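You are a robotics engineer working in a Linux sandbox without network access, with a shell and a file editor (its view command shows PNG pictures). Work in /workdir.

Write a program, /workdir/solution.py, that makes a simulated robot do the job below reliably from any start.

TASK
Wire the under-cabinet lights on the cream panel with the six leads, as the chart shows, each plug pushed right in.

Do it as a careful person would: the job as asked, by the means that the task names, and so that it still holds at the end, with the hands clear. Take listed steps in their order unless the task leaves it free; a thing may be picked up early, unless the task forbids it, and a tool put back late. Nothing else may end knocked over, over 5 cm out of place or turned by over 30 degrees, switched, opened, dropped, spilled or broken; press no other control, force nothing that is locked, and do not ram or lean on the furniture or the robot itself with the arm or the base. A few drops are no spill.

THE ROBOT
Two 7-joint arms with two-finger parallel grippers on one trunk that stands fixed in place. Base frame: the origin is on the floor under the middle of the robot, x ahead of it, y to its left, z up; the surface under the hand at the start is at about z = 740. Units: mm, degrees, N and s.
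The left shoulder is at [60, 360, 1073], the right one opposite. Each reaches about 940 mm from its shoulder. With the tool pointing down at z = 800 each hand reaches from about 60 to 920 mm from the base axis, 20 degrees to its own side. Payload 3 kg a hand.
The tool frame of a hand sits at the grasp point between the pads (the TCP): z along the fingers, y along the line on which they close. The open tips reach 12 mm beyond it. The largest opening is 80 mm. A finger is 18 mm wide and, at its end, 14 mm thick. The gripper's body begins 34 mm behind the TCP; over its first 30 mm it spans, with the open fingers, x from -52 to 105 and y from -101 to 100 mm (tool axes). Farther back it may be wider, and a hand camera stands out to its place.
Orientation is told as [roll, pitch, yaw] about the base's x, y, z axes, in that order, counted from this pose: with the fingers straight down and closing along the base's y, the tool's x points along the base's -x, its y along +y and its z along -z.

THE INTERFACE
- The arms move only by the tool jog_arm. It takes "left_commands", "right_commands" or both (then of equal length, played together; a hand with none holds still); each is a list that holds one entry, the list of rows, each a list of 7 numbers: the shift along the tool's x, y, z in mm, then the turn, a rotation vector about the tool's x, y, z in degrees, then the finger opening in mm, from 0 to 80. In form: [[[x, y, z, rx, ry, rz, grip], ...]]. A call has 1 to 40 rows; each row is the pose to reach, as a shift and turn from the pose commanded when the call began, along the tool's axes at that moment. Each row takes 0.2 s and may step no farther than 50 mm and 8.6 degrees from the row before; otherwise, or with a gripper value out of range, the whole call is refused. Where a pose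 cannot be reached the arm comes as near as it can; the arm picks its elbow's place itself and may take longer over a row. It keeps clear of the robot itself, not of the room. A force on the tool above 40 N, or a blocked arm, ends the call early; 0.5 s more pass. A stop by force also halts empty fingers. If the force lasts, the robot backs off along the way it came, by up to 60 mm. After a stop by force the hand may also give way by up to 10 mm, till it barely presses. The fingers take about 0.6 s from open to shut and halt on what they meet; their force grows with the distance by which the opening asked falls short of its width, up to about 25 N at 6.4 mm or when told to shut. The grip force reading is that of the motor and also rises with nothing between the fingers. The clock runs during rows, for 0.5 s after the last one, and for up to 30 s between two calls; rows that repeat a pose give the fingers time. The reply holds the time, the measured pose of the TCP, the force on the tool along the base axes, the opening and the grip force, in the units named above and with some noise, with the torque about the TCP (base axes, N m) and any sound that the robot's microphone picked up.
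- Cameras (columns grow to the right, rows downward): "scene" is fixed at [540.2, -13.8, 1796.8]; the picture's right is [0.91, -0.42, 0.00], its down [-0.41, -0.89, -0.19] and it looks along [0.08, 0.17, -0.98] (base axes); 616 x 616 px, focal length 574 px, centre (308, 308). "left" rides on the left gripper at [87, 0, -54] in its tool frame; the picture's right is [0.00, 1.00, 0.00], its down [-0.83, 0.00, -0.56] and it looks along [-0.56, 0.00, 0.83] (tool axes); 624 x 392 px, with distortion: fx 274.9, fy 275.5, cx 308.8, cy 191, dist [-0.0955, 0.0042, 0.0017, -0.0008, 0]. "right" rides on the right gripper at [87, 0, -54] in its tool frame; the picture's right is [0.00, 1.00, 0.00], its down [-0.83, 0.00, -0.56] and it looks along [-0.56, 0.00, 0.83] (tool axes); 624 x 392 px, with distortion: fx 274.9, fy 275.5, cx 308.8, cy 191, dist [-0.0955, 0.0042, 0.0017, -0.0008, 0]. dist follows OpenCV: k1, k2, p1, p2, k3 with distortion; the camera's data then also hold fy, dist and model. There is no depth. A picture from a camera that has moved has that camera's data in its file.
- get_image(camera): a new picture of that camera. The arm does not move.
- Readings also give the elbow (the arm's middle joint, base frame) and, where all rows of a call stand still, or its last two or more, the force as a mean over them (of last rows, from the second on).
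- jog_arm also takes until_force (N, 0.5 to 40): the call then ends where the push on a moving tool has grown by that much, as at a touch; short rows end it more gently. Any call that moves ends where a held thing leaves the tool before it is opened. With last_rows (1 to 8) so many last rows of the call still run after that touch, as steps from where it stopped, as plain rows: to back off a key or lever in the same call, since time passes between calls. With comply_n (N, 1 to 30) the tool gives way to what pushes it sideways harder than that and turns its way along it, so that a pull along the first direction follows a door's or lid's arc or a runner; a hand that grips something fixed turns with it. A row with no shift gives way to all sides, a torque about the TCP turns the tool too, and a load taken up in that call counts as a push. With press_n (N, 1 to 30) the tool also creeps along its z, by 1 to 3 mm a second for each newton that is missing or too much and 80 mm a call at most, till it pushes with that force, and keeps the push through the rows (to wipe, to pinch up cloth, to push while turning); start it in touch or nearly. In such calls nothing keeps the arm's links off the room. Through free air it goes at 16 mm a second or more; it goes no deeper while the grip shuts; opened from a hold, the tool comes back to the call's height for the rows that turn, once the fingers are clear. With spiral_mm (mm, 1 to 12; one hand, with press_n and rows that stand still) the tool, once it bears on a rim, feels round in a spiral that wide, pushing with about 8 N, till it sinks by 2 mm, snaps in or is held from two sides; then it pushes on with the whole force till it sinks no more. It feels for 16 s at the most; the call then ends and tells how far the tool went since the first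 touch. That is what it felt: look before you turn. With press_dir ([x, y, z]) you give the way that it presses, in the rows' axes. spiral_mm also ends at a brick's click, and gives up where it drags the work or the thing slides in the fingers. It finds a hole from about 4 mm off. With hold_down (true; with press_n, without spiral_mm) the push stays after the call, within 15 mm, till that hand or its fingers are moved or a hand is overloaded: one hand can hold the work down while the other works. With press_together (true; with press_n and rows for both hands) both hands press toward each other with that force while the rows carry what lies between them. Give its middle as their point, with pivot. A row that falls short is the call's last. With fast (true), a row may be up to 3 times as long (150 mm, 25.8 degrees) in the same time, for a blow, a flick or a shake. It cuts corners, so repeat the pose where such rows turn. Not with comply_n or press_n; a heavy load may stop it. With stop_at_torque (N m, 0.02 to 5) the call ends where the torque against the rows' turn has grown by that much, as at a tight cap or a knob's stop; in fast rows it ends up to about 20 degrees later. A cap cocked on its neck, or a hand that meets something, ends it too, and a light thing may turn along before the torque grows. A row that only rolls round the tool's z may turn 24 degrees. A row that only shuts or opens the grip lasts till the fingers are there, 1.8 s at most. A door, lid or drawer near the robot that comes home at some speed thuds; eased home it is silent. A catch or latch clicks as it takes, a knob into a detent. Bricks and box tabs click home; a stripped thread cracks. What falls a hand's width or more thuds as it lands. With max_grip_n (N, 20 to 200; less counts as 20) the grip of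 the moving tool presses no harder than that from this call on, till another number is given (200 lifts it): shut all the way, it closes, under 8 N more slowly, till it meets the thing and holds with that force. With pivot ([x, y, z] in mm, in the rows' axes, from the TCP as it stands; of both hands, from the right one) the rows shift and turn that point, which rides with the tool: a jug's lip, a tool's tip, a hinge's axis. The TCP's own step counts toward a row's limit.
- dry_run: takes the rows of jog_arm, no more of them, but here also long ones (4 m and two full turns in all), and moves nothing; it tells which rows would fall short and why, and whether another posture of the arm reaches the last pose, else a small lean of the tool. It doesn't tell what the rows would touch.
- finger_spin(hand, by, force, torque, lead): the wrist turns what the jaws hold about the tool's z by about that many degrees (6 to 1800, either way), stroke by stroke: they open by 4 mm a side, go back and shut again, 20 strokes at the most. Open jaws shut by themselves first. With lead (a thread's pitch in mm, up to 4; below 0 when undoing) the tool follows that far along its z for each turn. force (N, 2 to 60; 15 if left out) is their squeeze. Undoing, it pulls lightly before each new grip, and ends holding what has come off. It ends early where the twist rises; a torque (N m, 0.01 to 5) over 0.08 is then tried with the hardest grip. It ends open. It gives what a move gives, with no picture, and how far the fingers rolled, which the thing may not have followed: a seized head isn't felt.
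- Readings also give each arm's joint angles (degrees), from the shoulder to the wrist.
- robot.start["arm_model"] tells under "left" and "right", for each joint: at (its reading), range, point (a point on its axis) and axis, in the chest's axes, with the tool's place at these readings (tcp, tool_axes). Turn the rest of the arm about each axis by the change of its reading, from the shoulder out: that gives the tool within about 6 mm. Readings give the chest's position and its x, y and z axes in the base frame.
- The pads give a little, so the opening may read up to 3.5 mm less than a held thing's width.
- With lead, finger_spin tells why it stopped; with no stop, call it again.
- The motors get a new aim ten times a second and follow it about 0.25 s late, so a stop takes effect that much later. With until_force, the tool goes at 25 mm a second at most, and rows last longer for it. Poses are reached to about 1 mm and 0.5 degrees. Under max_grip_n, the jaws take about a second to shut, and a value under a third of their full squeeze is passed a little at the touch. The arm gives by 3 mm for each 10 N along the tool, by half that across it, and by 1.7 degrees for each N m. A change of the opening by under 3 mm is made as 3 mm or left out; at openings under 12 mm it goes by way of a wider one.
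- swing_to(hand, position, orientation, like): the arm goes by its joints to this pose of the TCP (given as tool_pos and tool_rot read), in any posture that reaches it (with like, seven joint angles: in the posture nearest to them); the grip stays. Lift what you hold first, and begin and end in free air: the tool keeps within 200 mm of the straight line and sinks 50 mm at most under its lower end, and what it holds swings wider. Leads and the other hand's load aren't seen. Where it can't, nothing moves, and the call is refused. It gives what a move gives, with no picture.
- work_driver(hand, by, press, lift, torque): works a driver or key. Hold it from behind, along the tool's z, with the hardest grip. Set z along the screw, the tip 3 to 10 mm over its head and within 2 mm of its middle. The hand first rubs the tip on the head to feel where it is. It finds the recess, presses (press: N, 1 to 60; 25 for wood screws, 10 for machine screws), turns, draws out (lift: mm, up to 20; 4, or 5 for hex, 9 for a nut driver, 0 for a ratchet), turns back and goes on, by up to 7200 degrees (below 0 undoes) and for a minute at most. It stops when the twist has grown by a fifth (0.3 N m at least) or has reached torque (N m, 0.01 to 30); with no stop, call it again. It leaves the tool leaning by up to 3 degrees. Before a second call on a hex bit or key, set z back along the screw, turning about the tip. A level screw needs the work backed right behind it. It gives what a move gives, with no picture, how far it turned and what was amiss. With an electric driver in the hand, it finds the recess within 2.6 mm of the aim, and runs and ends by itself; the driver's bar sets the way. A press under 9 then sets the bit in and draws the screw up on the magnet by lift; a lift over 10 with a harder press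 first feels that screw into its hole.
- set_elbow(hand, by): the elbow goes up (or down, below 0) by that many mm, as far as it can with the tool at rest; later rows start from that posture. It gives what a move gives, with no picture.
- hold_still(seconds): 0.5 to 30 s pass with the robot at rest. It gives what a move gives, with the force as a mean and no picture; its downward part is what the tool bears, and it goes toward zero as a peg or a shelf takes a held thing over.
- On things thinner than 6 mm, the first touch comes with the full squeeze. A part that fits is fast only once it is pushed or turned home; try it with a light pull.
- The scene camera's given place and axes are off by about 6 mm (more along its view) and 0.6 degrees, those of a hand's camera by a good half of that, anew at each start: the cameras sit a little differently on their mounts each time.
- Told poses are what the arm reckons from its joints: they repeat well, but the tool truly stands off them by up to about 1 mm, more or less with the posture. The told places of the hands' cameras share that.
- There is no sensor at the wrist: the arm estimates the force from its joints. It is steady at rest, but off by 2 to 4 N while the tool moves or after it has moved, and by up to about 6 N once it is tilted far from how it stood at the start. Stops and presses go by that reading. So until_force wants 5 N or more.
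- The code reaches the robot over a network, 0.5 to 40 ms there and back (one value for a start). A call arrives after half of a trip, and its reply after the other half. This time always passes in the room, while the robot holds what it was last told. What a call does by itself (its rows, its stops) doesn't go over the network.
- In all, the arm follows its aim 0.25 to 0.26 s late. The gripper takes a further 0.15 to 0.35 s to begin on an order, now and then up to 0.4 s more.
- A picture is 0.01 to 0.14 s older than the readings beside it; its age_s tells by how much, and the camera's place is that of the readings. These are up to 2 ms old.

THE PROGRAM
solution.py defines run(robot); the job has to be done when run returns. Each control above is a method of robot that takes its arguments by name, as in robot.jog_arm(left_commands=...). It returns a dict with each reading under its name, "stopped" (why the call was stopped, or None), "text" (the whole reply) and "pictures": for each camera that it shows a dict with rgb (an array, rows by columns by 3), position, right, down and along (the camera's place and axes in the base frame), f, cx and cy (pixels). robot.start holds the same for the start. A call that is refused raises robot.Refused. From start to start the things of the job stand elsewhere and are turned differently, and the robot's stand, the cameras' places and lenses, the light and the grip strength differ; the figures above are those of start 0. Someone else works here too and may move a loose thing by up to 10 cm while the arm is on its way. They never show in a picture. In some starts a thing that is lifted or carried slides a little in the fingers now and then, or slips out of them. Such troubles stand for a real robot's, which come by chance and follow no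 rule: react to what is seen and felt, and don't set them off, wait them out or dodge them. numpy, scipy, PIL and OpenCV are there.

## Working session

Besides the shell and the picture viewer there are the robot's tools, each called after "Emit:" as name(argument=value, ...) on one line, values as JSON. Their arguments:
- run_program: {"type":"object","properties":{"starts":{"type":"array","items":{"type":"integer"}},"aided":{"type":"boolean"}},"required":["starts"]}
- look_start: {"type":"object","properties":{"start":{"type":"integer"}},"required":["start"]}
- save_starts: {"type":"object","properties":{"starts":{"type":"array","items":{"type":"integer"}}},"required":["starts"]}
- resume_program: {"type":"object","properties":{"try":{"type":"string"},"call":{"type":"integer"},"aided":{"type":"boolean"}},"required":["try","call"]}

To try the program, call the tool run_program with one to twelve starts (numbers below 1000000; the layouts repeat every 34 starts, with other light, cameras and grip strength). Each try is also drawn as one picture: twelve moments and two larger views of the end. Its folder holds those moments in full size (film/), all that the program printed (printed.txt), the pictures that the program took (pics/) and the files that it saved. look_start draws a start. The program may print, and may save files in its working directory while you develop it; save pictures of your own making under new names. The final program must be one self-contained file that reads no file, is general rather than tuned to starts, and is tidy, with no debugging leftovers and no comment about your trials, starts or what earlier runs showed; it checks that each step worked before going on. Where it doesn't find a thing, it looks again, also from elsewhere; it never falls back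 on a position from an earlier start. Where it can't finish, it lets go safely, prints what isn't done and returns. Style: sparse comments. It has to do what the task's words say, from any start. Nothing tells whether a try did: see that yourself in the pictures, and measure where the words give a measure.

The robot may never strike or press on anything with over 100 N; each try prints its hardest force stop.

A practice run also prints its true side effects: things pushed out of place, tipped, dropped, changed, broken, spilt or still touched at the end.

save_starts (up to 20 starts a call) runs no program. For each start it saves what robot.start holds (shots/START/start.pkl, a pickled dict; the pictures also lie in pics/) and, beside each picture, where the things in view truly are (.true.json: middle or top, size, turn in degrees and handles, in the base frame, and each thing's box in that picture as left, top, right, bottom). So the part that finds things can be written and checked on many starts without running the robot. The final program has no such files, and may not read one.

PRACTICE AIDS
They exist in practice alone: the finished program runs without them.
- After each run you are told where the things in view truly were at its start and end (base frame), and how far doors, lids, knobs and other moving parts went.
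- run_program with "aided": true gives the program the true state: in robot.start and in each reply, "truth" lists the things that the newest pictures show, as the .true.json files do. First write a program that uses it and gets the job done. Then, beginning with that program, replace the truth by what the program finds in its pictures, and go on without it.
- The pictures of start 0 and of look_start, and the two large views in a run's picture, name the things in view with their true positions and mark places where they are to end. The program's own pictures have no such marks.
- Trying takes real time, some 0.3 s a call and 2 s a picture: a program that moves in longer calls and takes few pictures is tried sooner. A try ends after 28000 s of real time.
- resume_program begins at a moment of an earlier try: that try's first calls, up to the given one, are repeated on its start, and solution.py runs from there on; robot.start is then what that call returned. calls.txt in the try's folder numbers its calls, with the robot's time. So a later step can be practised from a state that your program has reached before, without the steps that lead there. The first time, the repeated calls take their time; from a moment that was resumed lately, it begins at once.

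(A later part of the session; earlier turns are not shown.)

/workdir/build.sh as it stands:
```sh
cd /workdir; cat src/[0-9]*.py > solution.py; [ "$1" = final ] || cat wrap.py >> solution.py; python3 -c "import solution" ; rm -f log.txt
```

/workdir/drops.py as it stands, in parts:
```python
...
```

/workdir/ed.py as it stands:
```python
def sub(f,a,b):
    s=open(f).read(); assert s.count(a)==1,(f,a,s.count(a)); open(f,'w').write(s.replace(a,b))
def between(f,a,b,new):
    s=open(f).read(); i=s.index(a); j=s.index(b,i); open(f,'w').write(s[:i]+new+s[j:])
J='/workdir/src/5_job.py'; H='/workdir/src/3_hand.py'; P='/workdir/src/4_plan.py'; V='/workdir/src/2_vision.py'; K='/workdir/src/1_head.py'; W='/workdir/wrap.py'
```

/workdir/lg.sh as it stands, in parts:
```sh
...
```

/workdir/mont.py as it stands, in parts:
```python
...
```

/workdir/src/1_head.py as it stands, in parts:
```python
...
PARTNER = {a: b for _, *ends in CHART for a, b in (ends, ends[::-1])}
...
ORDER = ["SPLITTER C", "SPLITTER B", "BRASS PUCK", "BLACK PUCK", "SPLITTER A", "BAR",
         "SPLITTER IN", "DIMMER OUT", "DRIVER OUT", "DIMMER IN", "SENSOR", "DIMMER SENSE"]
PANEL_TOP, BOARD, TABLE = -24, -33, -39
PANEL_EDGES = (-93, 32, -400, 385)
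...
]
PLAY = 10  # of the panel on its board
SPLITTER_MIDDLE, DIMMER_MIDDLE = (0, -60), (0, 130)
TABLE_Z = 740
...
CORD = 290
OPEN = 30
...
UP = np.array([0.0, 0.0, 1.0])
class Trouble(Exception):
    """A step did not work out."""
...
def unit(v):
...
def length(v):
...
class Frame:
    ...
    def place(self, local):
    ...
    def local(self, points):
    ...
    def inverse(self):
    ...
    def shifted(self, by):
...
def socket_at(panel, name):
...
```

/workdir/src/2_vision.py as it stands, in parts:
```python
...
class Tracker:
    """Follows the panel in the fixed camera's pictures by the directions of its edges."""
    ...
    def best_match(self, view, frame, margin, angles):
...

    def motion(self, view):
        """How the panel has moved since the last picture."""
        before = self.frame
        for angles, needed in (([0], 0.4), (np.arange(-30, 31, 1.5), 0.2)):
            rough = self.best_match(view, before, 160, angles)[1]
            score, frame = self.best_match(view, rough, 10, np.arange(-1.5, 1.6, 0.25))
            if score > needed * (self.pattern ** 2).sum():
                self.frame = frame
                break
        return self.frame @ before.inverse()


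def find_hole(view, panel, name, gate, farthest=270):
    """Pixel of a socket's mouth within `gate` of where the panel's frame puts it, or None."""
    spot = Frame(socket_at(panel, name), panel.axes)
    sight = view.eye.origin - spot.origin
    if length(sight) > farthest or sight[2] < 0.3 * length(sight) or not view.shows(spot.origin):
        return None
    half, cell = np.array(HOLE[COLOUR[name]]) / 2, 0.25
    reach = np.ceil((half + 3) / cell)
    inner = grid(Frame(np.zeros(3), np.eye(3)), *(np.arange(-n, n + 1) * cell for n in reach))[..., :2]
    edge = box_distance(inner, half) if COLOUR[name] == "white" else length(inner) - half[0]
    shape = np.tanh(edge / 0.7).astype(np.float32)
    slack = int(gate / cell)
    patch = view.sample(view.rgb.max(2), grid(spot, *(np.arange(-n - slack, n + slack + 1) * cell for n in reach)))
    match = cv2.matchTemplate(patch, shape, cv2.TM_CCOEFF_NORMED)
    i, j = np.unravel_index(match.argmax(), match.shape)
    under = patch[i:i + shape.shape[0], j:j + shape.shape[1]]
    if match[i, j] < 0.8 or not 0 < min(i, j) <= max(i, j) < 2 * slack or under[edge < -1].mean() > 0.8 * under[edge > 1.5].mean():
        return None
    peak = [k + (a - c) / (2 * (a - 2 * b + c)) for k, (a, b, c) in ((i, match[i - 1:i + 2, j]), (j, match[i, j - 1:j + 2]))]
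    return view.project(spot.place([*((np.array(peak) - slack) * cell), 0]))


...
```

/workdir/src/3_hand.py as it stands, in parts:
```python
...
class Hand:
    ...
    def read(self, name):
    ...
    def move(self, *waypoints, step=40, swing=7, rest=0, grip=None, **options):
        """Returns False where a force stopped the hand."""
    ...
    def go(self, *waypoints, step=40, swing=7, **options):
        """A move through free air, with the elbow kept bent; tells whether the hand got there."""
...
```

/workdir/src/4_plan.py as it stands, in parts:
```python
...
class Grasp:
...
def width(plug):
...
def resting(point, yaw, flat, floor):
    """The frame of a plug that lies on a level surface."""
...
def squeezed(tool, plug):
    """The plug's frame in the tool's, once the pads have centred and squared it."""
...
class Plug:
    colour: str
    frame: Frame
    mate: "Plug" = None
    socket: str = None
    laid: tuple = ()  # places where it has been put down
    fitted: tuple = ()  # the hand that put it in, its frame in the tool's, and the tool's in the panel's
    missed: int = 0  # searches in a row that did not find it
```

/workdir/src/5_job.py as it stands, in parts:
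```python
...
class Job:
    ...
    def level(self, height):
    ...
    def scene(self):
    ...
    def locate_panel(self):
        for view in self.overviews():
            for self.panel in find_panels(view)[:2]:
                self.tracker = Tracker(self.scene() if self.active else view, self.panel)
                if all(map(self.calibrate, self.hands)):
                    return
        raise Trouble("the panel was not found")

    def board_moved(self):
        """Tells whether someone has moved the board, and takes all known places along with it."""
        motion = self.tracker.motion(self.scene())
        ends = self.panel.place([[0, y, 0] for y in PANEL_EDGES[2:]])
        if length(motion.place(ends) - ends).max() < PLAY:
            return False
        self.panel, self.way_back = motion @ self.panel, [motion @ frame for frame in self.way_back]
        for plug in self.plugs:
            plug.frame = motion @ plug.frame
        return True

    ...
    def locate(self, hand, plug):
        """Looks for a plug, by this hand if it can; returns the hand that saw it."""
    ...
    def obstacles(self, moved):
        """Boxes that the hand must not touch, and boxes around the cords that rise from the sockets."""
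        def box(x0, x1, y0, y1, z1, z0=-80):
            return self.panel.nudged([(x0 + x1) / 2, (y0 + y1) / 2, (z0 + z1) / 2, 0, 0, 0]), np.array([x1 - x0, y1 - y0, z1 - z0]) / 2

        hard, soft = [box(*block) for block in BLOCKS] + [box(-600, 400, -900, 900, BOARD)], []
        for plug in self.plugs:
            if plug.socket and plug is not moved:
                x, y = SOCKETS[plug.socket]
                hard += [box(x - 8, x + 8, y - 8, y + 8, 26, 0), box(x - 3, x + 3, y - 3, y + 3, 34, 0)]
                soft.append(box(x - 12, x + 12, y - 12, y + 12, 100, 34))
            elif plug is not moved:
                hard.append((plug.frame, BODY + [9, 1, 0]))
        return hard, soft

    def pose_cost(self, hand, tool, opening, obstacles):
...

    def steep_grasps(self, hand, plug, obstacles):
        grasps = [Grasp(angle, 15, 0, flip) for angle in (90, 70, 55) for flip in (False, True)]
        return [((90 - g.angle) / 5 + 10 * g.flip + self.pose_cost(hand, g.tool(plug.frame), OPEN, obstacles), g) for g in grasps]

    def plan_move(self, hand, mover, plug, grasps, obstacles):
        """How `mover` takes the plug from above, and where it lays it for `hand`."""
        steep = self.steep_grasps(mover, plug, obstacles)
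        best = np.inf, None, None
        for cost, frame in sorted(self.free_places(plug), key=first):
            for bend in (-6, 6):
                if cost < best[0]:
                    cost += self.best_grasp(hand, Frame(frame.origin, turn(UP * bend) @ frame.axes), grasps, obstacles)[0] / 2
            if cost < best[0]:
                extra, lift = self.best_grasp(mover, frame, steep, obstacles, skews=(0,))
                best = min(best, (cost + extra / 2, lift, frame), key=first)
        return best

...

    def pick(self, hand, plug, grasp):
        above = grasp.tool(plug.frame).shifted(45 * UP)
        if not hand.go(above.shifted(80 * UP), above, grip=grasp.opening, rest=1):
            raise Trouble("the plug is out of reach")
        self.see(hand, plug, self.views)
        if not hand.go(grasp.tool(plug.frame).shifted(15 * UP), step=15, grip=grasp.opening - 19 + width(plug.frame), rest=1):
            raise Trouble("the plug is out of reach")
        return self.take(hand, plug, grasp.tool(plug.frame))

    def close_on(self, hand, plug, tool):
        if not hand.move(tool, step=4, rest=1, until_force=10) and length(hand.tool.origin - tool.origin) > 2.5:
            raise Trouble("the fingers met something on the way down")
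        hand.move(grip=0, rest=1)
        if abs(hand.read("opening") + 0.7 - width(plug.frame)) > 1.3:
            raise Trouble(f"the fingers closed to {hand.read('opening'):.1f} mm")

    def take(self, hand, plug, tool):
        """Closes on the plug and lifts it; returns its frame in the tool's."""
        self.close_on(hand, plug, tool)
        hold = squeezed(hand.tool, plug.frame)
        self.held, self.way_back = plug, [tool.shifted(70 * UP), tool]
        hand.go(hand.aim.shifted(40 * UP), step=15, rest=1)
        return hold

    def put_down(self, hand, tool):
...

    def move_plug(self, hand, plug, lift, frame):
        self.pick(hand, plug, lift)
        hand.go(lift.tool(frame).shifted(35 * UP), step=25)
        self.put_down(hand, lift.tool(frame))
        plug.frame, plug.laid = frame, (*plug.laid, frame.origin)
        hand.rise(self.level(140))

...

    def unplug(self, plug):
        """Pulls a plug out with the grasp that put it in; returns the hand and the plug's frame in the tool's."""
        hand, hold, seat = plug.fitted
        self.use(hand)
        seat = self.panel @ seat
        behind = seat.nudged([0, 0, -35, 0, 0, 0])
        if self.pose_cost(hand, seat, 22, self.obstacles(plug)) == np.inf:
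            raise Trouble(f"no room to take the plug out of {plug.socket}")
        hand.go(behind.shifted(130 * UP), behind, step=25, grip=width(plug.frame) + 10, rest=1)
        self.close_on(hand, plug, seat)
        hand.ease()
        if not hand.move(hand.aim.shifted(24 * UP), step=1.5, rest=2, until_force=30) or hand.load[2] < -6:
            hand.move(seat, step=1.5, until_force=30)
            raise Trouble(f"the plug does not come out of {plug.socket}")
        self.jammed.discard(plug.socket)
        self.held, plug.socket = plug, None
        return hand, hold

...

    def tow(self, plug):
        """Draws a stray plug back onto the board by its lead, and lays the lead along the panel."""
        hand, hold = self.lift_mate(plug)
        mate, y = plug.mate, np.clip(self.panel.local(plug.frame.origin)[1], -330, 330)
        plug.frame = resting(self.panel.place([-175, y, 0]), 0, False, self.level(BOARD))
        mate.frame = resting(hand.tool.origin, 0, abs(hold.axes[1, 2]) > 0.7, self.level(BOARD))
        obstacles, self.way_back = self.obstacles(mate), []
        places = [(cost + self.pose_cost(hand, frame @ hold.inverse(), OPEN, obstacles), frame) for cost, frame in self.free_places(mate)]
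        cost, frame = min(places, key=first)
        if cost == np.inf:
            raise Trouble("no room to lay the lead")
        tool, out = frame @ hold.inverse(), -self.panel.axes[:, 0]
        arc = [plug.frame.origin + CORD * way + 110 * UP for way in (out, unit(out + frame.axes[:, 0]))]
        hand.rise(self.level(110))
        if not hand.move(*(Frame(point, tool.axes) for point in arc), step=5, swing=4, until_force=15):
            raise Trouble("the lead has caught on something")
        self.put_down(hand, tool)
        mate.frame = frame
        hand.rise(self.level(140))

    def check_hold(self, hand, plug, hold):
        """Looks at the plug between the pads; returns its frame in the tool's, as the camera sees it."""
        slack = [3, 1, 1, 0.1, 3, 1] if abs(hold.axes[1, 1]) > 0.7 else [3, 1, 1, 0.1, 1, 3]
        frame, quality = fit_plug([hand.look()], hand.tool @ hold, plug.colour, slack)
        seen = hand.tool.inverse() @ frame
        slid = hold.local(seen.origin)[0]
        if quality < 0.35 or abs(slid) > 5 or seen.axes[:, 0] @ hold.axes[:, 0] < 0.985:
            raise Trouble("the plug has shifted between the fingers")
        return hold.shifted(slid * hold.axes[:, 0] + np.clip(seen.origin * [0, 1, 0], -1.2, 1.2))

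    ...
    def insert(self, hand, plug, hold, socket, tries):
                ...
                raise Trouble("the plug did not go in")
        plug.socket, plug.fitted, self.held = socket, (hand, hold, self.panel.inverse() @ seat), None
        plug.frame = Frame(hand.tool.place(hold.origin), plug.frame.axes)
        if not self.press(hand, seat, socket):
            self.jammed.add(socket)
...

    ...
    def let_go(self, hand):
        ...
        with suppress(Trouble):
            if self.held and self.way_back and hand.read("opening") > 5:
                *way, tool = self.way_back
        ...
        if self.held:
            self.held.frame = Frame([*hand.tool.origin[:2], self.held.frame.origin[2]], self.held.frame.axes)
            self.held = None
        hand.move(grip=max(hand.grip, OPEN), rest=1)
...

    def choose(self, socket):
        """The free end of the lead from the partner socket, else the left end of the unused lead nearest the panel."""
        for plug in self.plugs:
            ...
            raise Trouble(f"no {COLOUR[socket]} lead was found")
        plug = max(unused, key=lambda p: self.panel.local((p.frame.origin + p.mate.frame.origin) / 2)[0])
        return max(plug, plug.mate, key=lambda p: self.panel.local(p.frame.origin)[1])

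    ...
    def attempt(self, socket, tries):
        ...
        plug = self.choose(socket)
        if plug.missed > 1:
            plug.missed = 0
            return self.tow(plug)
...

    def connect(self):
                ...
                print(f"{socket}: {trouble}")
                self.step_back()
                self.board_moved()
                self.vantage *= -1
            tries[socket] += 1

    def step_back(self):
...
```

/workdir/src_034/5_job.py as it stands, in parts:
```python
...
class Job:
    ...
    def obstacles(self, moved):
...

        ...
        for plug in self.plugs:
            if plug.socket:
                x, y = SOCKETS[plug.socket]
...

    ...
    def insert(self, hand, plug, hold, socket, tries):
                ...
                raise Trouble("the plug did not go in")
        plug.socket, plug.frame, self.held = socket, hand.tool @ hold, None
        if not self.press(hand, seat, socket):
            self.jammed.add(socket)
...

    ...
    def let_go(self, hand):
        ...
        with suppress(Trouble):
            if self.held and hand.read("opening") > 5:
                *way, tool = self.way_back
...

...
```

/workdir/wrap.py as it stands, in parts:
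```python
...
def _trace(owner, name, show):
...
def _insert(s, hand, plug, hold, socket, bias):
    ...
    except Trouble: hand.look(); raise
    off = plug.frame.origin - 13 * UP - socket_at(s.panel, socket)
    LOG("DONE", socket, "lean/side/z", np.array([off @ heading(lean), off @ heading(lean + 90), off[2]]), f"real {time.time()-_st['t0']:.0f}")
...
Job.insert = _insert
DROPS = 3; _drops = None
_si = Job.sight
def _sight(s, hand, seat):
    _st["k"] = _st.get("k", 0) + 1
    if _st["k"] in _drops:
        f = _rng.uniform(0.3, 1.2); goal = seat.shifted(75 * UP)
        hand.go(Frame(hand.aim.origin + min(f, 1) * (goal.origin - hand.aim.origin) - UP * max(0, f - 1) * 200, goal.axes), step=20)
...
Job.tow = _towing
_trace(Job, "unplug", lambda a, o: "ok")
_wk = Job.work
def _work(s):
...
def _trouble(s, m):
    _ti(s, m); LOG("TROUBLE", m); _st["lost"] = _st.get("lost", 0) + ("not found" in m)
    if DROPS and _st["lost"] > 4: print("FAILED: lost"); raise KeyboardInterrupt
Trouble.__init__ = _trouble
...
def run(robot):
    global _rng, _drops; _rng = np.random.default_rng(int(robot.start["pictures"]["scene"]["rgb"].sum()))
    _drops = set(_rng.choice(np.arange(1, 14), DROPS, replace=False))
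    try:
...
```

```bash
cd /workdir && python3 - <<'E'
from ed import *
between(V,"    def motion(self","def find_hole(",'''    def motion(self, view):
        """How the panel has moved, or None if it lies where it lay, within its play."""
        before, still = self.frame, self.best_match(view, self.frame, 6, (-0.5, 0, 0.5))[0]
        for angles, needed in (([0], 0.4), (np.arange(-30, 31, 1.5), 0.2)):
            rough = self.best_match(view, before, 160, angles)[1]
            score, frame = self.best_match(view, rough, 10, np.arange(-1.5, 1.6, 0.25))
            if score > needed * (self.pattern ** 2).sum():
                if score < 1.2 * still:
                    break
                self.frame = frame
                return frame @ before.inverse()
        return None


''')
sub(K,"PLAY = 10  # of the panel on its board\n","")
sub(J,'''        ends = self.panel.place([[0, y, 0] for y in PANEL_EDGES[2:]])
        if length(motion.place(ends) - ends).max() < PLAY:
''','''        if not motion:
''')
sub(J,'''                self.tracker = Tracker(self.scene() if self.active else view, self.panel)
''','''                self.step_back()
                self.tracker = Tracker(self.scene(), self.panel)
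''')
between(J,"    def unplug(self","    def check_hold(self",'''    def tow(self, plug):
        """Draws a stray plug back onto the board by the other end of its lead."""
        mate = plug.mate
        if mate.socket:
            raise Trouble(f"a {plug.colour} plug lies where it cannot be taken")
        hand = self.locate(self.left, mate)
        y, y_mate = (self.panel.local(p.frame.origin)[1] for p in (plug, mate))
        plug.frame = resting(self.panel.place([-175, min(y, 30) if y_mate > y else max(y, -30), 0]), 0, False, self.level(BOARD))
        cost, lift, frame = self.plan_move(hand, hand, mate, [(0, Grasp(90, 15))], self.obstacles(mate))
        if cost == np.inf:
            raise Trouble("no room to take either end of the lead")
        out = -self.panel.axes[:, 0]
        arc = [plug.frame.origin + CORD * way + 110 * UP for way in (out, unit(out + frame.axes[:, 0]))]
        self.move_plug(hand, mate, lift, frame, arc)

''')
between(J,"    def move_plug(self","        plug.frame, plug.laid",'''    def move_plug(self, hand, plug, lift, frame, detour=()):
        self.pick(hand, plug, lift, slack=7)
        tool = lift.tool(frame)
        if detour and not hand.move(*(Frame(point, tool.axes) for point in detour), step=5, swing=4, until_force=15):
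            raise Trouble("the lead has caught on something")
        hand.go(tool.shifted(35 * UP), step=25)
        self.put_down(hand, tool)
''')
between(J,"    def close_on(self","        hold = squeezed(hand.tool",'''    def take(self, hand, plug, tool, slack):
        """Closes on the plug, whose width must be right within `slack`, and lifts it; returns its frame in the tool's."""
        if not hand.move(tool, step=4, rest=1, until_force=10) and length(hand.tool.origin - tool.origin) > 2.5:
            raise Trouble("the fingers met something on the way down")
        hand.move(grip=0, rest=1)
        if hand.read("opening") < 10 or abs(hand.read("opening") + 0.7 - width(plug.frame)) > slack:
            raise Trouble(f"the fingers closed to {hand.read('opening'):.1f} mm")
''')
sub(J,"def pick(self, hand, plug, grasp):","def pick(self, hand, plug, grasp, slack=1.3):")
sub(J,"return self.take(hand, plug, grasp.tool(plug.frame))","return self.take(hand, plug, grasp.tool(plug.frame), slack)")
sub(J,"slack=7)","slack=8)")
between(J,"    def steep_grasps(self","        best = np.inf, None, None",'''    def plan_move(self, hand, mover, plug, grasps, obstacles):
        """How `mover` takes the plug from above, and where it lays it for `hand`."""
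        steep = [((90 - angle) / 5 + 10 * flip, Grasp(angle, 15, 0, flip)) for angle in (90, 70, 55) for flip in (False, True)]
        steep = [(cost + self.pose_cost(mover, grasp.tool(plug.frame), OPEN, obstacles), grasp) for cost, grasp in steep]
''')
sub(J,'''        plug.socket, plug.fitted, self.held = socket, (hand, hold, self.panel.inverse() @ seat), None
        plug.frame = Frame(hand.tool.place(hold.origin), plug.frame.axes)
''','''        plug.socket, plug.frame, self.held = socket, hand.tool @ hold, None
''')
sub(J,"if self.held and self.way_back and hand","if self.held and hand")
sub(J,"if plug.socket and plug is not moved:","if plug.socket:")
sub(P,"    fitted: tuple = ()  # the hand that put it in, its frame in the tool's, and the tool's in the panel's\n","")
sub(J,'''        if plug.missed > 1:
''','''        if plug.missed > 1 and not plug.mate.socket:
''')
sub(W,'''_trace(Job, "unplug", lambda a, o: "ok")\n''','')
sub(W,'''    off = plug.frame.origin - 13 * UP - socket_at(s.panel, socket)''','''    off = plug.frame.place([13, 0, 0]) - socket_at(s.panel, socket)''')
E
sh build.sh && python3 -c "import solution"; python3 drops.py 036_start11[2357]; python3 - <<'E'
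import cv2
a=cv2.imread('/workdir/v/a.png'); cv2.imwrite('/workdir/v/a.png',cv2.resize(a,None,fx=.8,fy=.8,interpolation=cv2.INTER_AREA))
E
sh lg.sh 036_start117 | awk '/DROP/{d=1} d' | grep -v "HEIGHT\|PLAN\|press\|INSERT" | head -12 | cut -c1-130; sh lg.sh 036_start119 | awk '/DROP/{d=1} d' | grep -v "HEIGHT\|PLAN\|press\|INSERT" | head -8 | cut -c1-130
```

```text
[347 495s] DROP 0.95 [798.1 133.6 877.8]
[348 495s] TROUBLE dropped
[360 508s] locate left [612.4 129.4 755.5] yaw 168.7 el -15.4 roll 93.6 (0.8)
[397 574s] DONE SPLITTER IN lean/side/z [ 0.3 0.2 -1.3] real 1326
[402 578s] locate left [893.8 146.9 747.4] yaw 64.4 el 1.5 roll 108.0 (1.1)
[402 578s] plan_move inf None None (1.9)
[402 578s] TOW [893.8 146.9 747.4] yaw 64.4 el 1.5 roll 108.0 SPLITTER IN
[407 597s] TROUBLE the plug does not come out of SPLITTER IN
[418 612s] locate left [892.8 147.2 748.6] yaw 62.4 el -1.4 roll 8.0 (0.7)
[418 612s] plan_move inf None None (2.0)
[418 612s] TOW [892.8 147.2 748.6] yaw 62.4 el -1.4 roll 8.0 SPLITTER IN
[423 631s] TROUBLE the plug does not come out of SPLITTER IN
[274 421s] DROP 0.50 [751.3 107.7 876.7]
[275 421s] TROUBLE dropped
[287 433s] locate left [ 618.7 -116.2 753.5] yaw -136.4 (0.5)
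[287 433s] plan_move 30.0 [667.7 51.1 753.5] yaw 72.0 90, back=15, skew=0 (0.2)
[305 460s] locate left [646.8 52.4 756.7] yaw 101.1 el -0.4 roll -5.2 (0.5)
[305 460s] plan_move 26.0 [635.9 59.6 753.5] yaw 78.0 90, back=15, skew=0 (0.2)
[322 482s] locate left [631.6 61.8 753.5] yaw 98.4 (0.6)
[354 533s] DONE SPLITTER A lean/side/z [-0.5 -0.5 0.3] real 1202
```

```bash
cd /workdir && python3 - <<'E'
from ed import *
sub(J,'''        """The free end of the lead from the partner socket, else the left end of the unused lead nearest the panel."""''','''        """The free end of the partner socket's lead; else a plug that fell on the panel; else the nearest lead's left end."""''')
sub(J,'''        plug = max(unused, key=lambda p: self.panel.local((p''','''        for plug in unused:
            if self.panel.local(plug.frame.origin)[0] > PANEL_EDGES[0]:
                return plug
        plug = max(unused, key=lambda p: self.panel.local((p''')
sub(J,'''            self.held.frame = Frame([*hand.tool.origin[:2], self.held.frame.origin[2]], self.held.frame.axes)
            self.held = None''','''            self.held.frame = Frame([*hand.tool.origin[:2], self.held.frame.origin[2]], self.held.frame.axes)
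            self.held.missed, self.held = 1, None''')
sub(P,"# searches in a row that did not find it","# how often in a row it was dropped or not found")
sub(W,'''    _st["k"] = _st.get("k", 0) + 1
    if _st["k"] in _drops:
        f = _rng.uniform(0.3, 1.2);''','''    if _st["sock"] in _drops:
        _drops.remove(_st["sock"]); f = _rng.uniform(0.6, 1.2);''')
sub(W,"_drops = set(_rng.choice(np.arange(1, 14), DROPS, replace=False))","_drops = set(_rng.choice([s for s in ORDER if ORDER.index(s) < ORDER.index(PARTNER[s])], DROPS, replace=False))")
sub(W,"DROPS = 3","DROPS = 2")
sub(W,'_st["lost"] > 4','_st["lost"] > 3')
E
sh build.sh && python3 -c "import solution"
```

```text
(no output)
```

Emit:
run_program(starts=[121,122,123,124,125,126], aided=true)

```text
start 121: the program ran to its end; ended at 1039 s after 819 calls; force stops 0; side effects: none; picture: runs/037_start121/film.png
truly, at the start (base frame, mm): red supply lead middle [570.0, 345.0, 749.0]; red supply plug middle [570.0, 511.0, 754.0], turned -75.0 degrees; red supply plug middle [570.0, 179.0, 754.0], turned -52.0 degrees; red supply lead middle [622.0, 345.0, 749.0]; red supply plug middle [622.0, 511.0, 754.0], turned -75.0 degrees; red supply plug middle [622.0, 179.0, 754.0], turned -53.0 degrees; grey sensor lead middle [674.0, 345.0, 749.0]; grey sensor plug middle [674.0, 513.0, 754.0], turned -79.0 degrees; grey sensor plug middle [674.0, 177.0, 754.0], turned -57.0 degrees; white lamp lead middle [570.0, -85.0, 749.0]; white lamp plug middle [570.0, 80.0, 754.0], turned -71.0 degrees; white lamp plug middle [570.0, -250.0, 754.0], turned -59.0 degrees; white lamp lead middle [622.0, -85.0, 749.0]; white lamp plug middle [622.0, 80.0, 754.0], turned -71.0 degrees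; white lamp plug middle [622.0, -250.0, 754.0], turned -59.0 degrees; white lamp lead middle [674.0, -85.0, 749.0]
truly, at the end (base frame, mm): red supply lead middle [570.0, 345.0, 749.0]; red supply plug middle [570.0, 511.0, 754.0], turned -93.0 degrees; red supply plug middle [570.0, 179.0, 754.0], turned 14.0 degrees; red supply lead middle [779.0, 116.0, 816.0]; red supply plug middle [779.0, 178.0, 766.0], turned -13.0 degrees; red supply plug middle [815.0, 135.0, 790.0], turned 134.0 degrees; grey sensor lead middle [674.0, 346.0, 749.0]; grey sensor plug middle [674.0, 513.0, 754.0], turned -18.0 degrees; grey sensor plug middle [674.0, 178.0, 754.0], turned -25.0 degrees; white lamp lead middle [779.0, 57.0, 856.0]; white lamp plug middle [815.0, 95.0, 791.0], turned -90.0 degrees; white lamp plug middle [745.0, 112.0, 791.0], turned 90.0 degrees; white lamp lead middle [859.0, -12.0, 842.0]; white lamp plug middle [815.0, 55.0, 791.0], turned 91.0 degrees; white lamp plug middle [813.0, -55.0, 791.0], turned 90.0 degrees; white lamp lead middle [794.0, -76.0, 860.0]
SPLITTER B: dropped
SPLITTER B: a white plug was not found
SPLITTER IN: dropped
SPLITTER IN: a red plug was not found
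SPLITTER IN: no room to take either end of the lead
DIMMER OUT: a red plug was not found
DIMMER OUT: a red plug lies where it cannot be taken
DIMMER OUT: a red plug was not found
DIMMER OUT: a red plug lies where it cannot be taken
DIMMER OUT: a red plug lies where it cannot be taken
DIMMER OUT: a red plug lies where it cannot be taken
DIMMER OUT: a red plug was not found
DIMMER OUT: a red plug lies where it cannot be taken
FAILED: lost

start 122: the program ran to its end; ended at 243 s after 224 calls; force stops 0; side effects: none; picture: runs/037_start122/film.png
truly, at the start (base frame, mm): red supply lead middle [570.0, 345.0, 749.0]; red supply plug middle [570.0, 511.0, 754.0], turned -75.0 degrees; red supply plug middle [570.0, 179.0, 754.0], turned -52.0 degrees; red supply lead middle [622.0, 345.0, 749.0]; red supply plug middle [622.0, 511.0, 754.0], turned -75.0 degrees; red supply plug middle [622.0, 179.0, 754.0], turned -53.0 degrees; grey sensor lead middle [674.0, 345.0, 749.0]; grey sensor plug middle [674.0, 513.0, 754.0], turned -79.0 degrees; grey sensor plug middle [674.0, 177.0, 754.0], turned -57.0 degrees; white lamp lead middle [570.0, -85.0, 749.0]; white lamp plug middle [570.0, 80.0, 754.0], turned -71.0 degrees; white lamp plug middle [570.0, -250.0, 754.0], turned -59.0 degrees; white lamp lead middle [622.0, -85.0, 749.0]; white lamp plug middle [622.0, 80.0, 754.0], turned -71.0 degrees; white lamp plug middle [622.0, -250.0, 754.0], turned -59.0 degrees; white lamp lead middle [674.0, -85.0, 749.0]
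truly, at the end (base frame, mm): red supply lead middle [570.0, 345.0, 749.0]; red supply plug middle [570.0, 511.0, 754.0], turned -84.0 degrees; red supply plug middle [570.0, 179.0, 754.0], turned -69.0 degrees; red supply lead middle [622.0, 345.0, 749.0]; red supply plug middle [622.0, 511.0, 754.0], turned -84.0 degrees; red supply plug middle [622.0, 179.0, 754.0], turned -70.0 degrees; grey sensor lead middle [674.0, 345.0, 749.0]; grey sensor plug middle [674.0, 513.0, 754.0], turned -89.0 degrees; grey sensor plug middle [674.0, 177.0, 754.0], turned -71.0 degrees; white lamp lead middle [570.0, -85.0, 749.0]; white lamp plug middle [570.0, 80.0, 754.0], turned -81.0 degrees; white lamp plug middle [570.0, -250.0, 754.0], turned -74.0 degrees; white lamp lead middle [622.0, -85.0, 749.0]; white lamp plug middle [622.0, 80.0, 754.0], turned -81.0 degrees; white lamp plug middle [622.0, -250.0, 754.0], turned -74.0 degrees; white lamp lead middle [770.0, -74.0, 770.0]
SPLITTER C: dropped
SPLITTER C: a white plug was not found
SPLITTER C: no room to take either end of the lead
SPLITTER C: a white plug was not found
SPLITTER C: a white plug was not found
SPLITTER C: no room to take either end of the lead
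FAILED: lost

start 123: the program ran to its end; ended at 1381 s after 924 calls; force stops 3, the hardest at 42 N; side effects: none; picture: runs/037_start123/film.png
truly, at the start (base frame, mm): red supply lead middle [570.0, 395.0, 749.0]; red supply plug middle [570.0, 561.0, 754.0], turned -75.0 degrees; red supply plug middle [570.0, 229.0, 754.0], turned -52.0 degrees; red supply lead middle [622.0, 395.0, 749.0]; red supply plug middle [622.0, 561.0, 754.0], turned -75.0 degrees; red supply plug middle [622.0, 229.0, 754.0], turned -53.0 degrees; grey sensor lead middle [674.0, 395.0, 749.0]; grey sensor plug middle [674.0, 563.0, 754.0], turned -79.0 degrees; grey sensor plug middle [674.0, 227.0, 754.0], turned -57.0 degrees; white lamp lead middle [570.0, -35.0, 749.0]; white lamp plug middle [570.0, 130.0, 754.0], turned -71.0 degrees; white lamp plug middle [570.0, -200.0, 754.0], turned -59.0 degrees; white lamp lead middle [622.0, -35.0, 749.0]; white lamp plug middle [622.0, 130.0, 754.0], turned -71.0 degrees; white lamp plug middle [622.0, -200.0, 754.0], turned -59.0 degrees; white lamp lead middle [674.0, -35.0, 749.0]
truly, at the end (base frame, mm): red supply lead middle [776.0, 377.0, 864.0]; red supply plug middle [736.0, 442.0, 790.0], turned -52.0 degrees; red supply plug middle [747.0, 350.0, 790.0], turned -174.0 degrees; red supply lead middle [775.0, 197.0, 828.0]; red supply plug middle [766.0, 179.0, 790.0], turned 4.0 degrees; red supply plug middle [756.0, 265.0, 790.0], turned -100.0 degrees; grey sensor lead middle [735.0, 363.0, 862.0]; grey sensor plug middle [667.0, 434.0, 788.0], turned -66.0 degrees; grey sensor plug middle [752.0, 308.0, 788.0], turned -172.0 degrees; white lamp lead middle [737.0, 89.0, 841.0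]; white lamp plug middle [771.0, 139.0, 791.0], turned -82.0 degrees; white lamp plug middle [699.0, 148.0, 790.0], turned 95.0 degrees; white lamp lead middle [783.0, 28.0, 875.0]; white lamp plug middle [775.0, 100.0, 791.0], turned -83.0 degrees; white lamp plug middle [786.0, -11.0, 791.0], turned -83.0 degrees; white lamp lead middle [761.0, -28.0, 870.0]
DRIVER OUT: dropped
SENSOR: dropped
SENSOR: a grey plug was not found
SENSOR: the board has been moved
DIMMER SENSE: the plug did not go in

start 124: the program ran to its end; ended at 433 s after 345 calls; force stops 0; side effects: none; picture: runs/037_start124/film.png
truly, at the start (base frame, mm): red supply lead middle [570.0, 345.0, 749.0]; red supply plug middle [570.0, 511.0, 754.0], turned -75.0 degrees; red supply plug middle [570.0, 179.0, 754.0], turned -52.0 degrees; red supply lead middle [622.0, 345.0, 749.0]; red supply plug middle [622.0, 511.0, 754.0], turned -75.0 degrees; red supply plug middle [622.0, 179.0, 754.0], turned -53.0 degrees; grey sensor lead middle [674.0, 345.0, 749.0]; grey sensor plug middle [674.0, 513.0, 754.0], turned -79.0 degrees; grey sensor plug middle [674.0, 177.0, 754.0], turned -57.0 degrees; white lamp lead middle [570.0, -85.0, 749.0]; white lamp plug middle [570.0, 80.0, 754.0], turned -71.0 degrees; white lamp plug middle [570.0, -250.0, 754.0], turned -59.0 degrees; white lamp lead middle [622.0, -85.0, 749.0]; white lamp plug middle [622.0, 80.0, 754.0], turned -71.0 degrees; white lamp plug middle [622.0, -250.0, 754.0], turned -59.0 degrees; white lamp lead middle [674.0, -85.0, 749.0]
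truly, at the end (base frame, mm): red supply lead middle [570.0, 345.0, 749.0]; red supply plug middle [570.0, 511.0, 754.0], turned -52.0 degrees; red supply plug middle [570.0, 179.0, 754.0], turned -125.0 degrees; red supply lead middle [622.0, 345.0, 749.0]; red supply plug middle [622.0, 511.0, 754.0], turned -52.0 degrees; red supply plug middle [622.0, 179.0, 754.0], turned -124.0 degrees; grey sensor lead middle [674.0, 345.0, 749.0]; grey sensor plug middle [674.0, 513.0, 754.0], turned -57.0 degrees; grey sensor plug middle [674.0, 177.0, 754.0], turned -101.0 degrees; white lamp lead middle [570.0, -85.0, 749.0]; white lamp plug middle [570.0, 80.0, 754.0], turned -100.0 degrees; white lamp plug middle [570.0, -250.0, 754.0], turned -162.0 degrees; white lamp lead middle [592.0, -83.0, 750.0]; white lamp plug middle [584.0, 83.0, 754.0], turned 175.0 degrees; white lamp plug middle [617.0, -246.0, 754.0], turned 123.0 degrees; white lamp lead middle [600.0, -65.0, 752.0]
SPLITTER C: dropped
SPLITTER C: a white plug was not found
SPLITTER C: a white plug was not found
SPLITTER C: the fingers met something on the way down
SPLITTER C: the fingers met something on the way down
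SPLITTER C: the fingers met something on the way down
SPLITTER C: a white plug was not found
SPLITTER C: the plug is no longer where it was
FAILED SPLITTER C

start 125: the program ran to its end; ended at 309 s after 273 calls; force stops 0; side effects: none; picture: runs/037_start125/film.png
truly, at the start (base frame, mm): red supply lead middle [570.0, 345.0, 749.0]; red supply plug middle [570.0, 511.0, 754.0], turned -75.0 degrees; red supply plug middle [570.0, 179.0, 754.0], turned -52.0 degrees; red supply lead middle [622.0, 345.0, 749.0]; red supply plug middle [622.0, 511.0, 754.0], turned -75.0 degrees; red supply plug middle [622.0, 179.0, 754.0], turned -53.0 degrees; grey sensor lead middle [674.0, 345.0, 749.0]; grey sensor plug middle [674.0, 513.0, 754.0], turned -79.0 degrees; grey sensor plug middle [674.0, 177.0, 754.0], turned -57.0 degrees; white lamp lead middle [570.0, -85.0, 749.0]; white lamp plug middle [570.0, 80.0, 754.0], turned -71.0 degrees; white lamp plug middle [570.0, -250.0, 754.0], turned -59.0 degrees; white lamp lead middle [622.0, -85.0, 749.0]; white lamp plug middle [622.0, 80.0, 754.0], turned -71.0 degrees; white lamp plug middle [622.0, -250.0, 754.0], turned -59.0 degrees; white lamp lead middle [674.0, -85.0, 749.0]
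truly, at the end (base frame, mm): red supply lead middle [570.0, 345.0, 749.0]; red supply plug middle [570.0, 511.0, 754.0], turned -76.0 degrees; red supply plug middle [570.0, 179.0, 754.0], turned -78.0 degrees; red supply lead middle [622.0, 345.0, 749.0]; red supply plug middle [622.0, 511.0, 754.0], turned -76.0 degrees; red supply plug middle [622.0, 179.0, 754.0], turned -78.0 degrees; grey sensor lead middle [681.0, 171.0, 752.0]; grey sensor plug middle [701.0, 331.0, 754.0], turned -125.0 degrees; grey sensor plug middle [603.0, 107.0, 756.0], turned 115.0 degrees; white lamp lead middle [570.0, -85.0, 749.0]; white lamp plug middle [570.0, 80.0, 754.0], turned -72.0 degrees; white lamp plug middle [570.0, -250.0, 754.0], turned -91.0 degrees; white lamp lead middle [622.0, -85.0, 749.0]; white lamp plug middle [622.0, 80.0, 754.0], turned -2.0 degrees; white lamp plug middle [622.0, -251.0, 754.0], turned -52.0 degrees; white lamp lead middle [788.0, -73.0, 770.0]
SPLITTER C: dropped
SPLITTER C: a white plug was not found
SPLITTER C: no room to take either end of the lead
SPLITTER C: a white plug was not found
SPLITTER C: a white plug was not found
SPLITTER C: no room to take either end of the lead
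FAILED SPLITTER C

start 126: the program ran to its end; ended at 1993 s after 1414 calls; force stops 6, the hardest at 40 N; side effects: none; picture: runs/037_start126/film.png
truly, at the start (base frame, mm): red supply lead middle [570.0, 345.0, 749.0]; red supply plug middle [570.0, 511.0, 754.0], turned -75.0 degrees; red supply plug middle [570.0, 179.0, 754.0], turned -52.0 degrees; red supply lead middle [622.0, 345.0, 749.0]; red supply plug middle [622.0, 511.0, 754.0], turned -75.0 degrees; red supply plug middle [622.0, 179.0, 754.0], turned -53.0 degrees; grey sensor lead middle [674.0, 345.0, 749.0]; grey sensor plug middle [674.0, 513.0, 754.0], turned -79.0 degrees; grey sensor plug middle [674.0, 177.0, 754.0], turned -57.0 degrees; white lamp lead middle [570.0, -85.0, 749.0]; white lamp plug middle [570.0, 80.0, 754.0], turned -71.0 degrees; white lamp plug middle [570.0, -250.0, 754.0], turned -59.0 degrees; white lamp lead middle [622.0, -85.0, 749.0]; white lamp plug middle [622.0, 80.0, 754.0], turned -71.0 degrees; white lamp plug middle [622.0, -250.0, 754.0], turned -59.0 degrees; white lamp lead middle [674.0, -85.0, 749.0]
truly, at the end (base frame, mm): red supply lead middle [674.0, 302.0, 843.0]; red supply plug middle [638.0, 373.0, 790.0], turned -25.0 degrees; red supply plug middle [619.0, 282.0, 790.0], turned 169.0 degrees; red supply lead middle [585.0, 126.0, 823.0]; red supply plug middle [585.0, 113.0, 790.0], turned -132.0 degrees; red supply plug middle [603.0, 198.0, 791.0], turned -116.0 degrees; grey sensor lead middle [585.0, 265.0, 807.0]; grey sensor plug middle [569.0, 386.0, 788.0], turned -73.0 degrees; grey sensor plug middle [543.0, 117.0, 764.0], turned -44.0 degrees; white lamp lead middle [602.0, 31.0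, 817.0]; white lamp plug middle [570.0, 34.0, 791.0], turned 81.0 degrees; white lamp plug middle [578.0, 74.0, 791.0], turned 77.0 degrees; white lamp lead middle [549.0, -15.0, 798.0]; white lamp plug middle [663.0, 15.0, 750.0], turned -122.0 degrees; white lamp plug middle [546.0, -73.0, 790.0], turned -103.0 degrees; white lamp lead middle [487.0, -75.0, 811.0]
SPLITTER B: dropped
SPLITTER B: the board has been moved
SPLITTER B: the plug did not go in
BRASS PUCK: the plug has shifted between the fingers
SPLITTER A: the plug is no longer where it was
SPLITTER A: the plug is no longer where it was
SPLITTER A: the plug is no longer where it was
SPLITTER A: the plug is no longer where it was
SPLITTER A: the plug is no longer where it was
BAR: a white plug was not found
BAR: the fingers met something on the way down
BAR: the fingers met something on the way down
BAR: the board has been moved
DRIVER OUT: dropped
SENSOR: the board has been moved
DIMMER SENSE: a grey plug was not found
DIMMER SENSE: a grey plug was not found
DIMMER SENSE: a grey plug was not found
FAILED: lost
```

```bash
cd /workdir && sh lg.sh 037_start126 | grep -v "HEIGHT\|PLAN\|press True\|INSERT" | sed 's/lean.side.z.*//; s/TROUBLE/!/; s/, back=15, skew=0//; s/ ([0-9.]*)$//' | cut -c1-95 | head -75; grep "STOP\|stopped in" runs/037_start126/log.txt | grep -v until_force | sed 's/ q \[[^]]*\]//; s/  */ /g' | cut -c1-150
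```

```text
[45 65s] locate left [673.4 79.5 753.6] yaw 90.1
[45 65s] plan_move 36.9 [675.2 63.2 753.6] yaw 90.0 90
[76 114s] DONE SPLITTER C 
[81 118s] locate left [621.4 79.6 753.5] yaw 90.4
[93 138s] DROP 1.14 [815.7 64.5 847.5]
[94 138s] ! dropped
[106 152s] locate left [864.1 85.8 759.8] yaw 103.1 el 3.5 roll -14.5
[106 152s] plan_move inf None None
[106 152s] TOW [864.1 85.8 759.8] yaw 103.1 el 3.5 roll -14.5 None
[114 163s] locate right [ 660.5 -156.4 753.8] yaw -127.5
[114 163s] plan_move 1.6 [ 623.4 -208.7 753.8] yaw -93.0 90
[132 211s] TOWED [ 623.4 -208.7 753.8] yaw -93.0
[133 211s] drag [639.9 105.9 753.8] yaw 0.0
[141 222s] board_moved True [647.6 111.5 779. ] -17.25
[141 222s] ! the board has been moved
[152 236s] locate left [453.2 111. 753.6] yaw 62.1
[174 270s] push_home False off [ 3.5 1.9 11. ]
[177 276s] ! the plug did not go in
[194 301s] locate left [446.1 112.2 751.5] yaw 62.8 el -0.0 roll 90.0
[226 352s] DONE SPLITTER B 
[234 361s] locate right [ 621.8 -222.2 751.1] yaw -38.4 el -18.2 roll -1.9
[241 372s] ! the plug has shifted between the fingers
[257 392s] locate right [ 619.9 -221.7 752. ] yaw -39.5 el -15.3 roll -1.1
[307 465s] press False
[309 467s] DONE BRASS PUCK 
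[316 474s] locate right [ 439.3 -193. 754.7] yaw -117.3
[316 474s] plan_move inf None None
[321 488s] drag [ 421.3 -157.2 754.7] yaw -117.3
[329 494s] locate right [ 420.6 -168.9 754.7] yaw -129.8
[329 494s] plan_move 3.5 [373.1 -56. 754.7] yaw -178.0 90
[347 519s] locate right [373.7 -58.1 754.7] yaw -179.8
[347 519s] plan_move 1.1 [367.6 -29.9 754.7] yaw 176.0 90
[365 543s] locate right [367.1 -31.9 754.7] yaw 174.2
[396 598s] DONE BLACK PUCK 
[404 610s] locate left [468.3 -89. 753.6] yaw -126.8
[404 610s] plan_move inf None None
[409 622s] drag [477.3 -50.1 753.6] yaw -126.8
[417 630s] locate left [467.2 -63.8 753.6] yaw -125.1
[417 630s] plan_move 43.7 [505.9 74.2 753.6] yaw 51.0 55
[440 664s] locate left [495.3 86. 750.5] yaw 73.6 el -6.4 roll 63.5
[440 664s] plan_move 16.5 [479.2 93.6 751.6] yaw 57.0 el 0.0 roll 90.0 70
[442 668s] ! the plug is no longer where it was
[469 696s] locate left [496.4 83.2 747.6] yaw 74.9 el -2.4 roll 63.5
[471 700s] ! the plug is no longer where it was
[502 736s] locate left [496.3 89.3 750.5] yaw 75.6 el -0.3 roll 70.0
[504 740s] ! the plug is no longer where it was
[515 754s] locate left [495.2 87.1 751.2] yaw 74.6 el -8.9 roll 69.0
[515 754s] plan_move 15.9 [479.2 93.6 751.6] yaw 57.0 el 0.0 roll 90.0 70
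[517 758s] ! the plug is no longer where it was
[548 790s] locate left [496. 89. 751.4] yaw 80.0 el 0.6 roll 1.0
[550 795s] ! the plug is no longer where it was
[585 831s] locate left [493.9 87. 755.8] yaw 77.5 el -4.5 roll -25.0
[618 885s] DONE SPLITTER A 
[655 923s] ! a white plug was not found
[702 971s] locate left [566.7 200.1 756.1] yaw -95.6 el 0.3 roll 3.0
[702 971s] plan_move inf None None
[707 988s] drag [572.2 239.8 756.1] yaw -95.6 el 0.3 roll 3.0
[713 991s] locate left [573.1 226.8 753.4] yaw -86.0
[713 991s] plan_move inf None None
[718 1006s] drag [577.6 266.5 753.4] yaw -86.0
[724 1010s] locate left [578. 253.7 753.4] yaw -74.5
[724 1010s] plan_move inf None None
[729 1025s] drag [581.7 293.5 753.4] yaw -74.5
[735 1028s] locate left [582.2 282.4 753.4] yaw -67.4
[735 1028s] plan_move inf None None
[740 1044s] drag [584.9 322.3 753.4] yaw -67.4
[746 1047s] locate left [587.1 307.2 753.4] yaw -57.9
[746 1047s] plan_move 27.7 [384.6 79.8 753.4] yaw 170.0 70, flip=True)
[750 1057s] ! the fingers met something on the way down
[761 1068s] locate left [587.1 307.2 753.4] yaw -58.3
[761 1068s] plan_move 27.7 [384.6 79.8 753.4] yaw 170.0 70, flip=True)
[765 1078s] ! the fingers met something on the way down
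[776 1090s] locate left [587.3 307.1 753.4] yaw -59.0
[776 1090s] plan_move 27.7 [384.6 79.8 753.4] yaw 170.0 70, flip=True)
[795 1124s] board_moved True [614.3 20.9 779. ] -14.00
[61 93s] jog l 5 {'press_n': 15, 'spiral_mm': 4} [815.4, 25.6, 802.2] [0.2, -38.5, -90.4] F [0.2, -0.1, 1.5] o 11.2 stopped in row 5 (left hand): it s
[168 263s] jog l 5 {'press_n': 15, 'spiral_mm': 4} [631.5, 61.1, 815.7] [0.4, -41.7, -108.9] F [1.1, -0.6, 2.0] o 11.4 stopped in row 5 (left hand): i
[211 332s] jog l 5 {'press_n': 15, 'spiral_mm': 4} [615.2, 52.8, 799.2] [-0.3, -43.9, -17.6] F [-1.3, -0.9, 1.8] o 15.4 stopped in row 5 (left hand): 
[286 435s] jog r 5 [592.9, -57.0, 827.7] [-0.3, -42.0, 72.9] F [3.2, 0.8, 5.2] o 8.2 stopped in row 5 (right hand): the held thing left the tool; the 
[288 438s] jog r 4 [592.8, -57.0, 827.7] [-0.6, -42.3, 73.2] F [2.6, 0.9, 5.7] o 8.2 stopped in row 3 (right hand): the held thing left the tool; the 
[292 443s] jog r 6 [592.9, -57.4, 827.6] [-0.4, -44.9, 73.1] F [3.8, 0.8, 6.3] o 8.2 stopped in row 3 (right hand): the held thing left the tool; the 
[296 449s] jog r 6 [595.2, -55.2, 827.1] [-0.5, -36.0, 73.3] F [1.1, 0.9, 2.6] o 8.0 stopped in row 6 (right hand): the held thing left the tool; the 
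[381 577s] jog r 5 {'press_n': 15, 'spiral_mm': 4} [515.9, -121.9, 804.0] [2.3, -43.1, 70.7] F [0.2, 1.4, 5.5] o 11.4 stopped in row 5 (right hand): i
[601 862s] jog l 5 {'press_n': 15, 'spiral_mm': 4} [642.7, 102.9, 807.6] [0.6, -38.5, -108.1] F [1.5, 0.0, 1.9] o 11.2 stopped in row 5 (left hand): i
[863 1232s] jog l 5 {'press_n': 15, 'spiral_mm': 4} [625.9, 41.5, 800.8] [0.4, -42.1, -136.2] F [2.4, -0.7, -0.5] o 11.6 stopped in row 5 (left hand):
[920 1326s] jog l 5 {'press_n': 15, 'spiral_mm': 4} [627.8, 122.1, 803.2] [2.8, -44.1, -30.6] F [0.1, 0.6, -1.3] o 15.4 stopped in row 5 (left hand): 
[1007 1461s] jog l 12 {'press_n': 7} [561.2, 254.8, 774.2] [0.0, 0.0, 31.1] F [0.9, -0.5, -0.3] o 0.0 stopped in row 7 (left hand): the force on the t
[1018 1478s] jog l 11 {'press_n': 7} [563.2, 263.9, 774.3] [-0.1, -0.1, -11.6] F [-0.4, -1.0, 0.3] o 9.1 stopped in row 3 (left hand): the force on th
[1029 1494s] jog l 12 {'press_n': 7} [562.5, 267.1, 774.3] [0.0, 0.1, -11.0] F [1.9, -0.4, 0.3] o 9.3 stopped in row 4 (left hand): the force on the t
[1040 1509s] jog l 11 {'press_n': 7} [564.1, 278.4, 774.5] [0.1, 0.1, 35.0] F [0.6, -0.4, -1.3] o 0.2 stopped in row 4 (left hand): the force on the t
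[1051 1525s] jog l 12 {'press_n': 7} [562.5, 282.7, 774.2] [0.0, 0.0, -8.9] F [0.3, 0.0, -0.1] o 0.0 stopped in row 3 (left hand): the force on the to
[1062 1541s] jog l 11 {'press_n': 7} [560.3, 298.2, 774.3] [0.0, -0.6, -8.5] F [-0.3, -0.6, 0.1] o 1.1 stopped in row 6 (left hand): the force on the 
[1087 1582s] jog l 5 {'press_n': 15, 'spiral_mm': 4} [673.5, 293.9, 806.7] [1.4, -50.6, -30.7] F [0.8, -1.2, 0.0] o 11.2 stopped in row 5 (left hand):
[1125 1638s] jog l 5 {'press_n': 15, 'spiral_mm': 4} [650.5, 203.2, 798.4] [0.4, -51.2, -14.2] F [1.0, -1.2, 1.3] o 11.4 stopped in row 5 (left hand):
[1232 1802s] jog l 5 {'press_n': 15, 'spiral_mm': 4} [565.8, 396.6, 801.3] [-0.5, -46.6, -71.4] F [1.5, -1.1, 2.8] o 11.4 stopped in row 5 (left hand)
```

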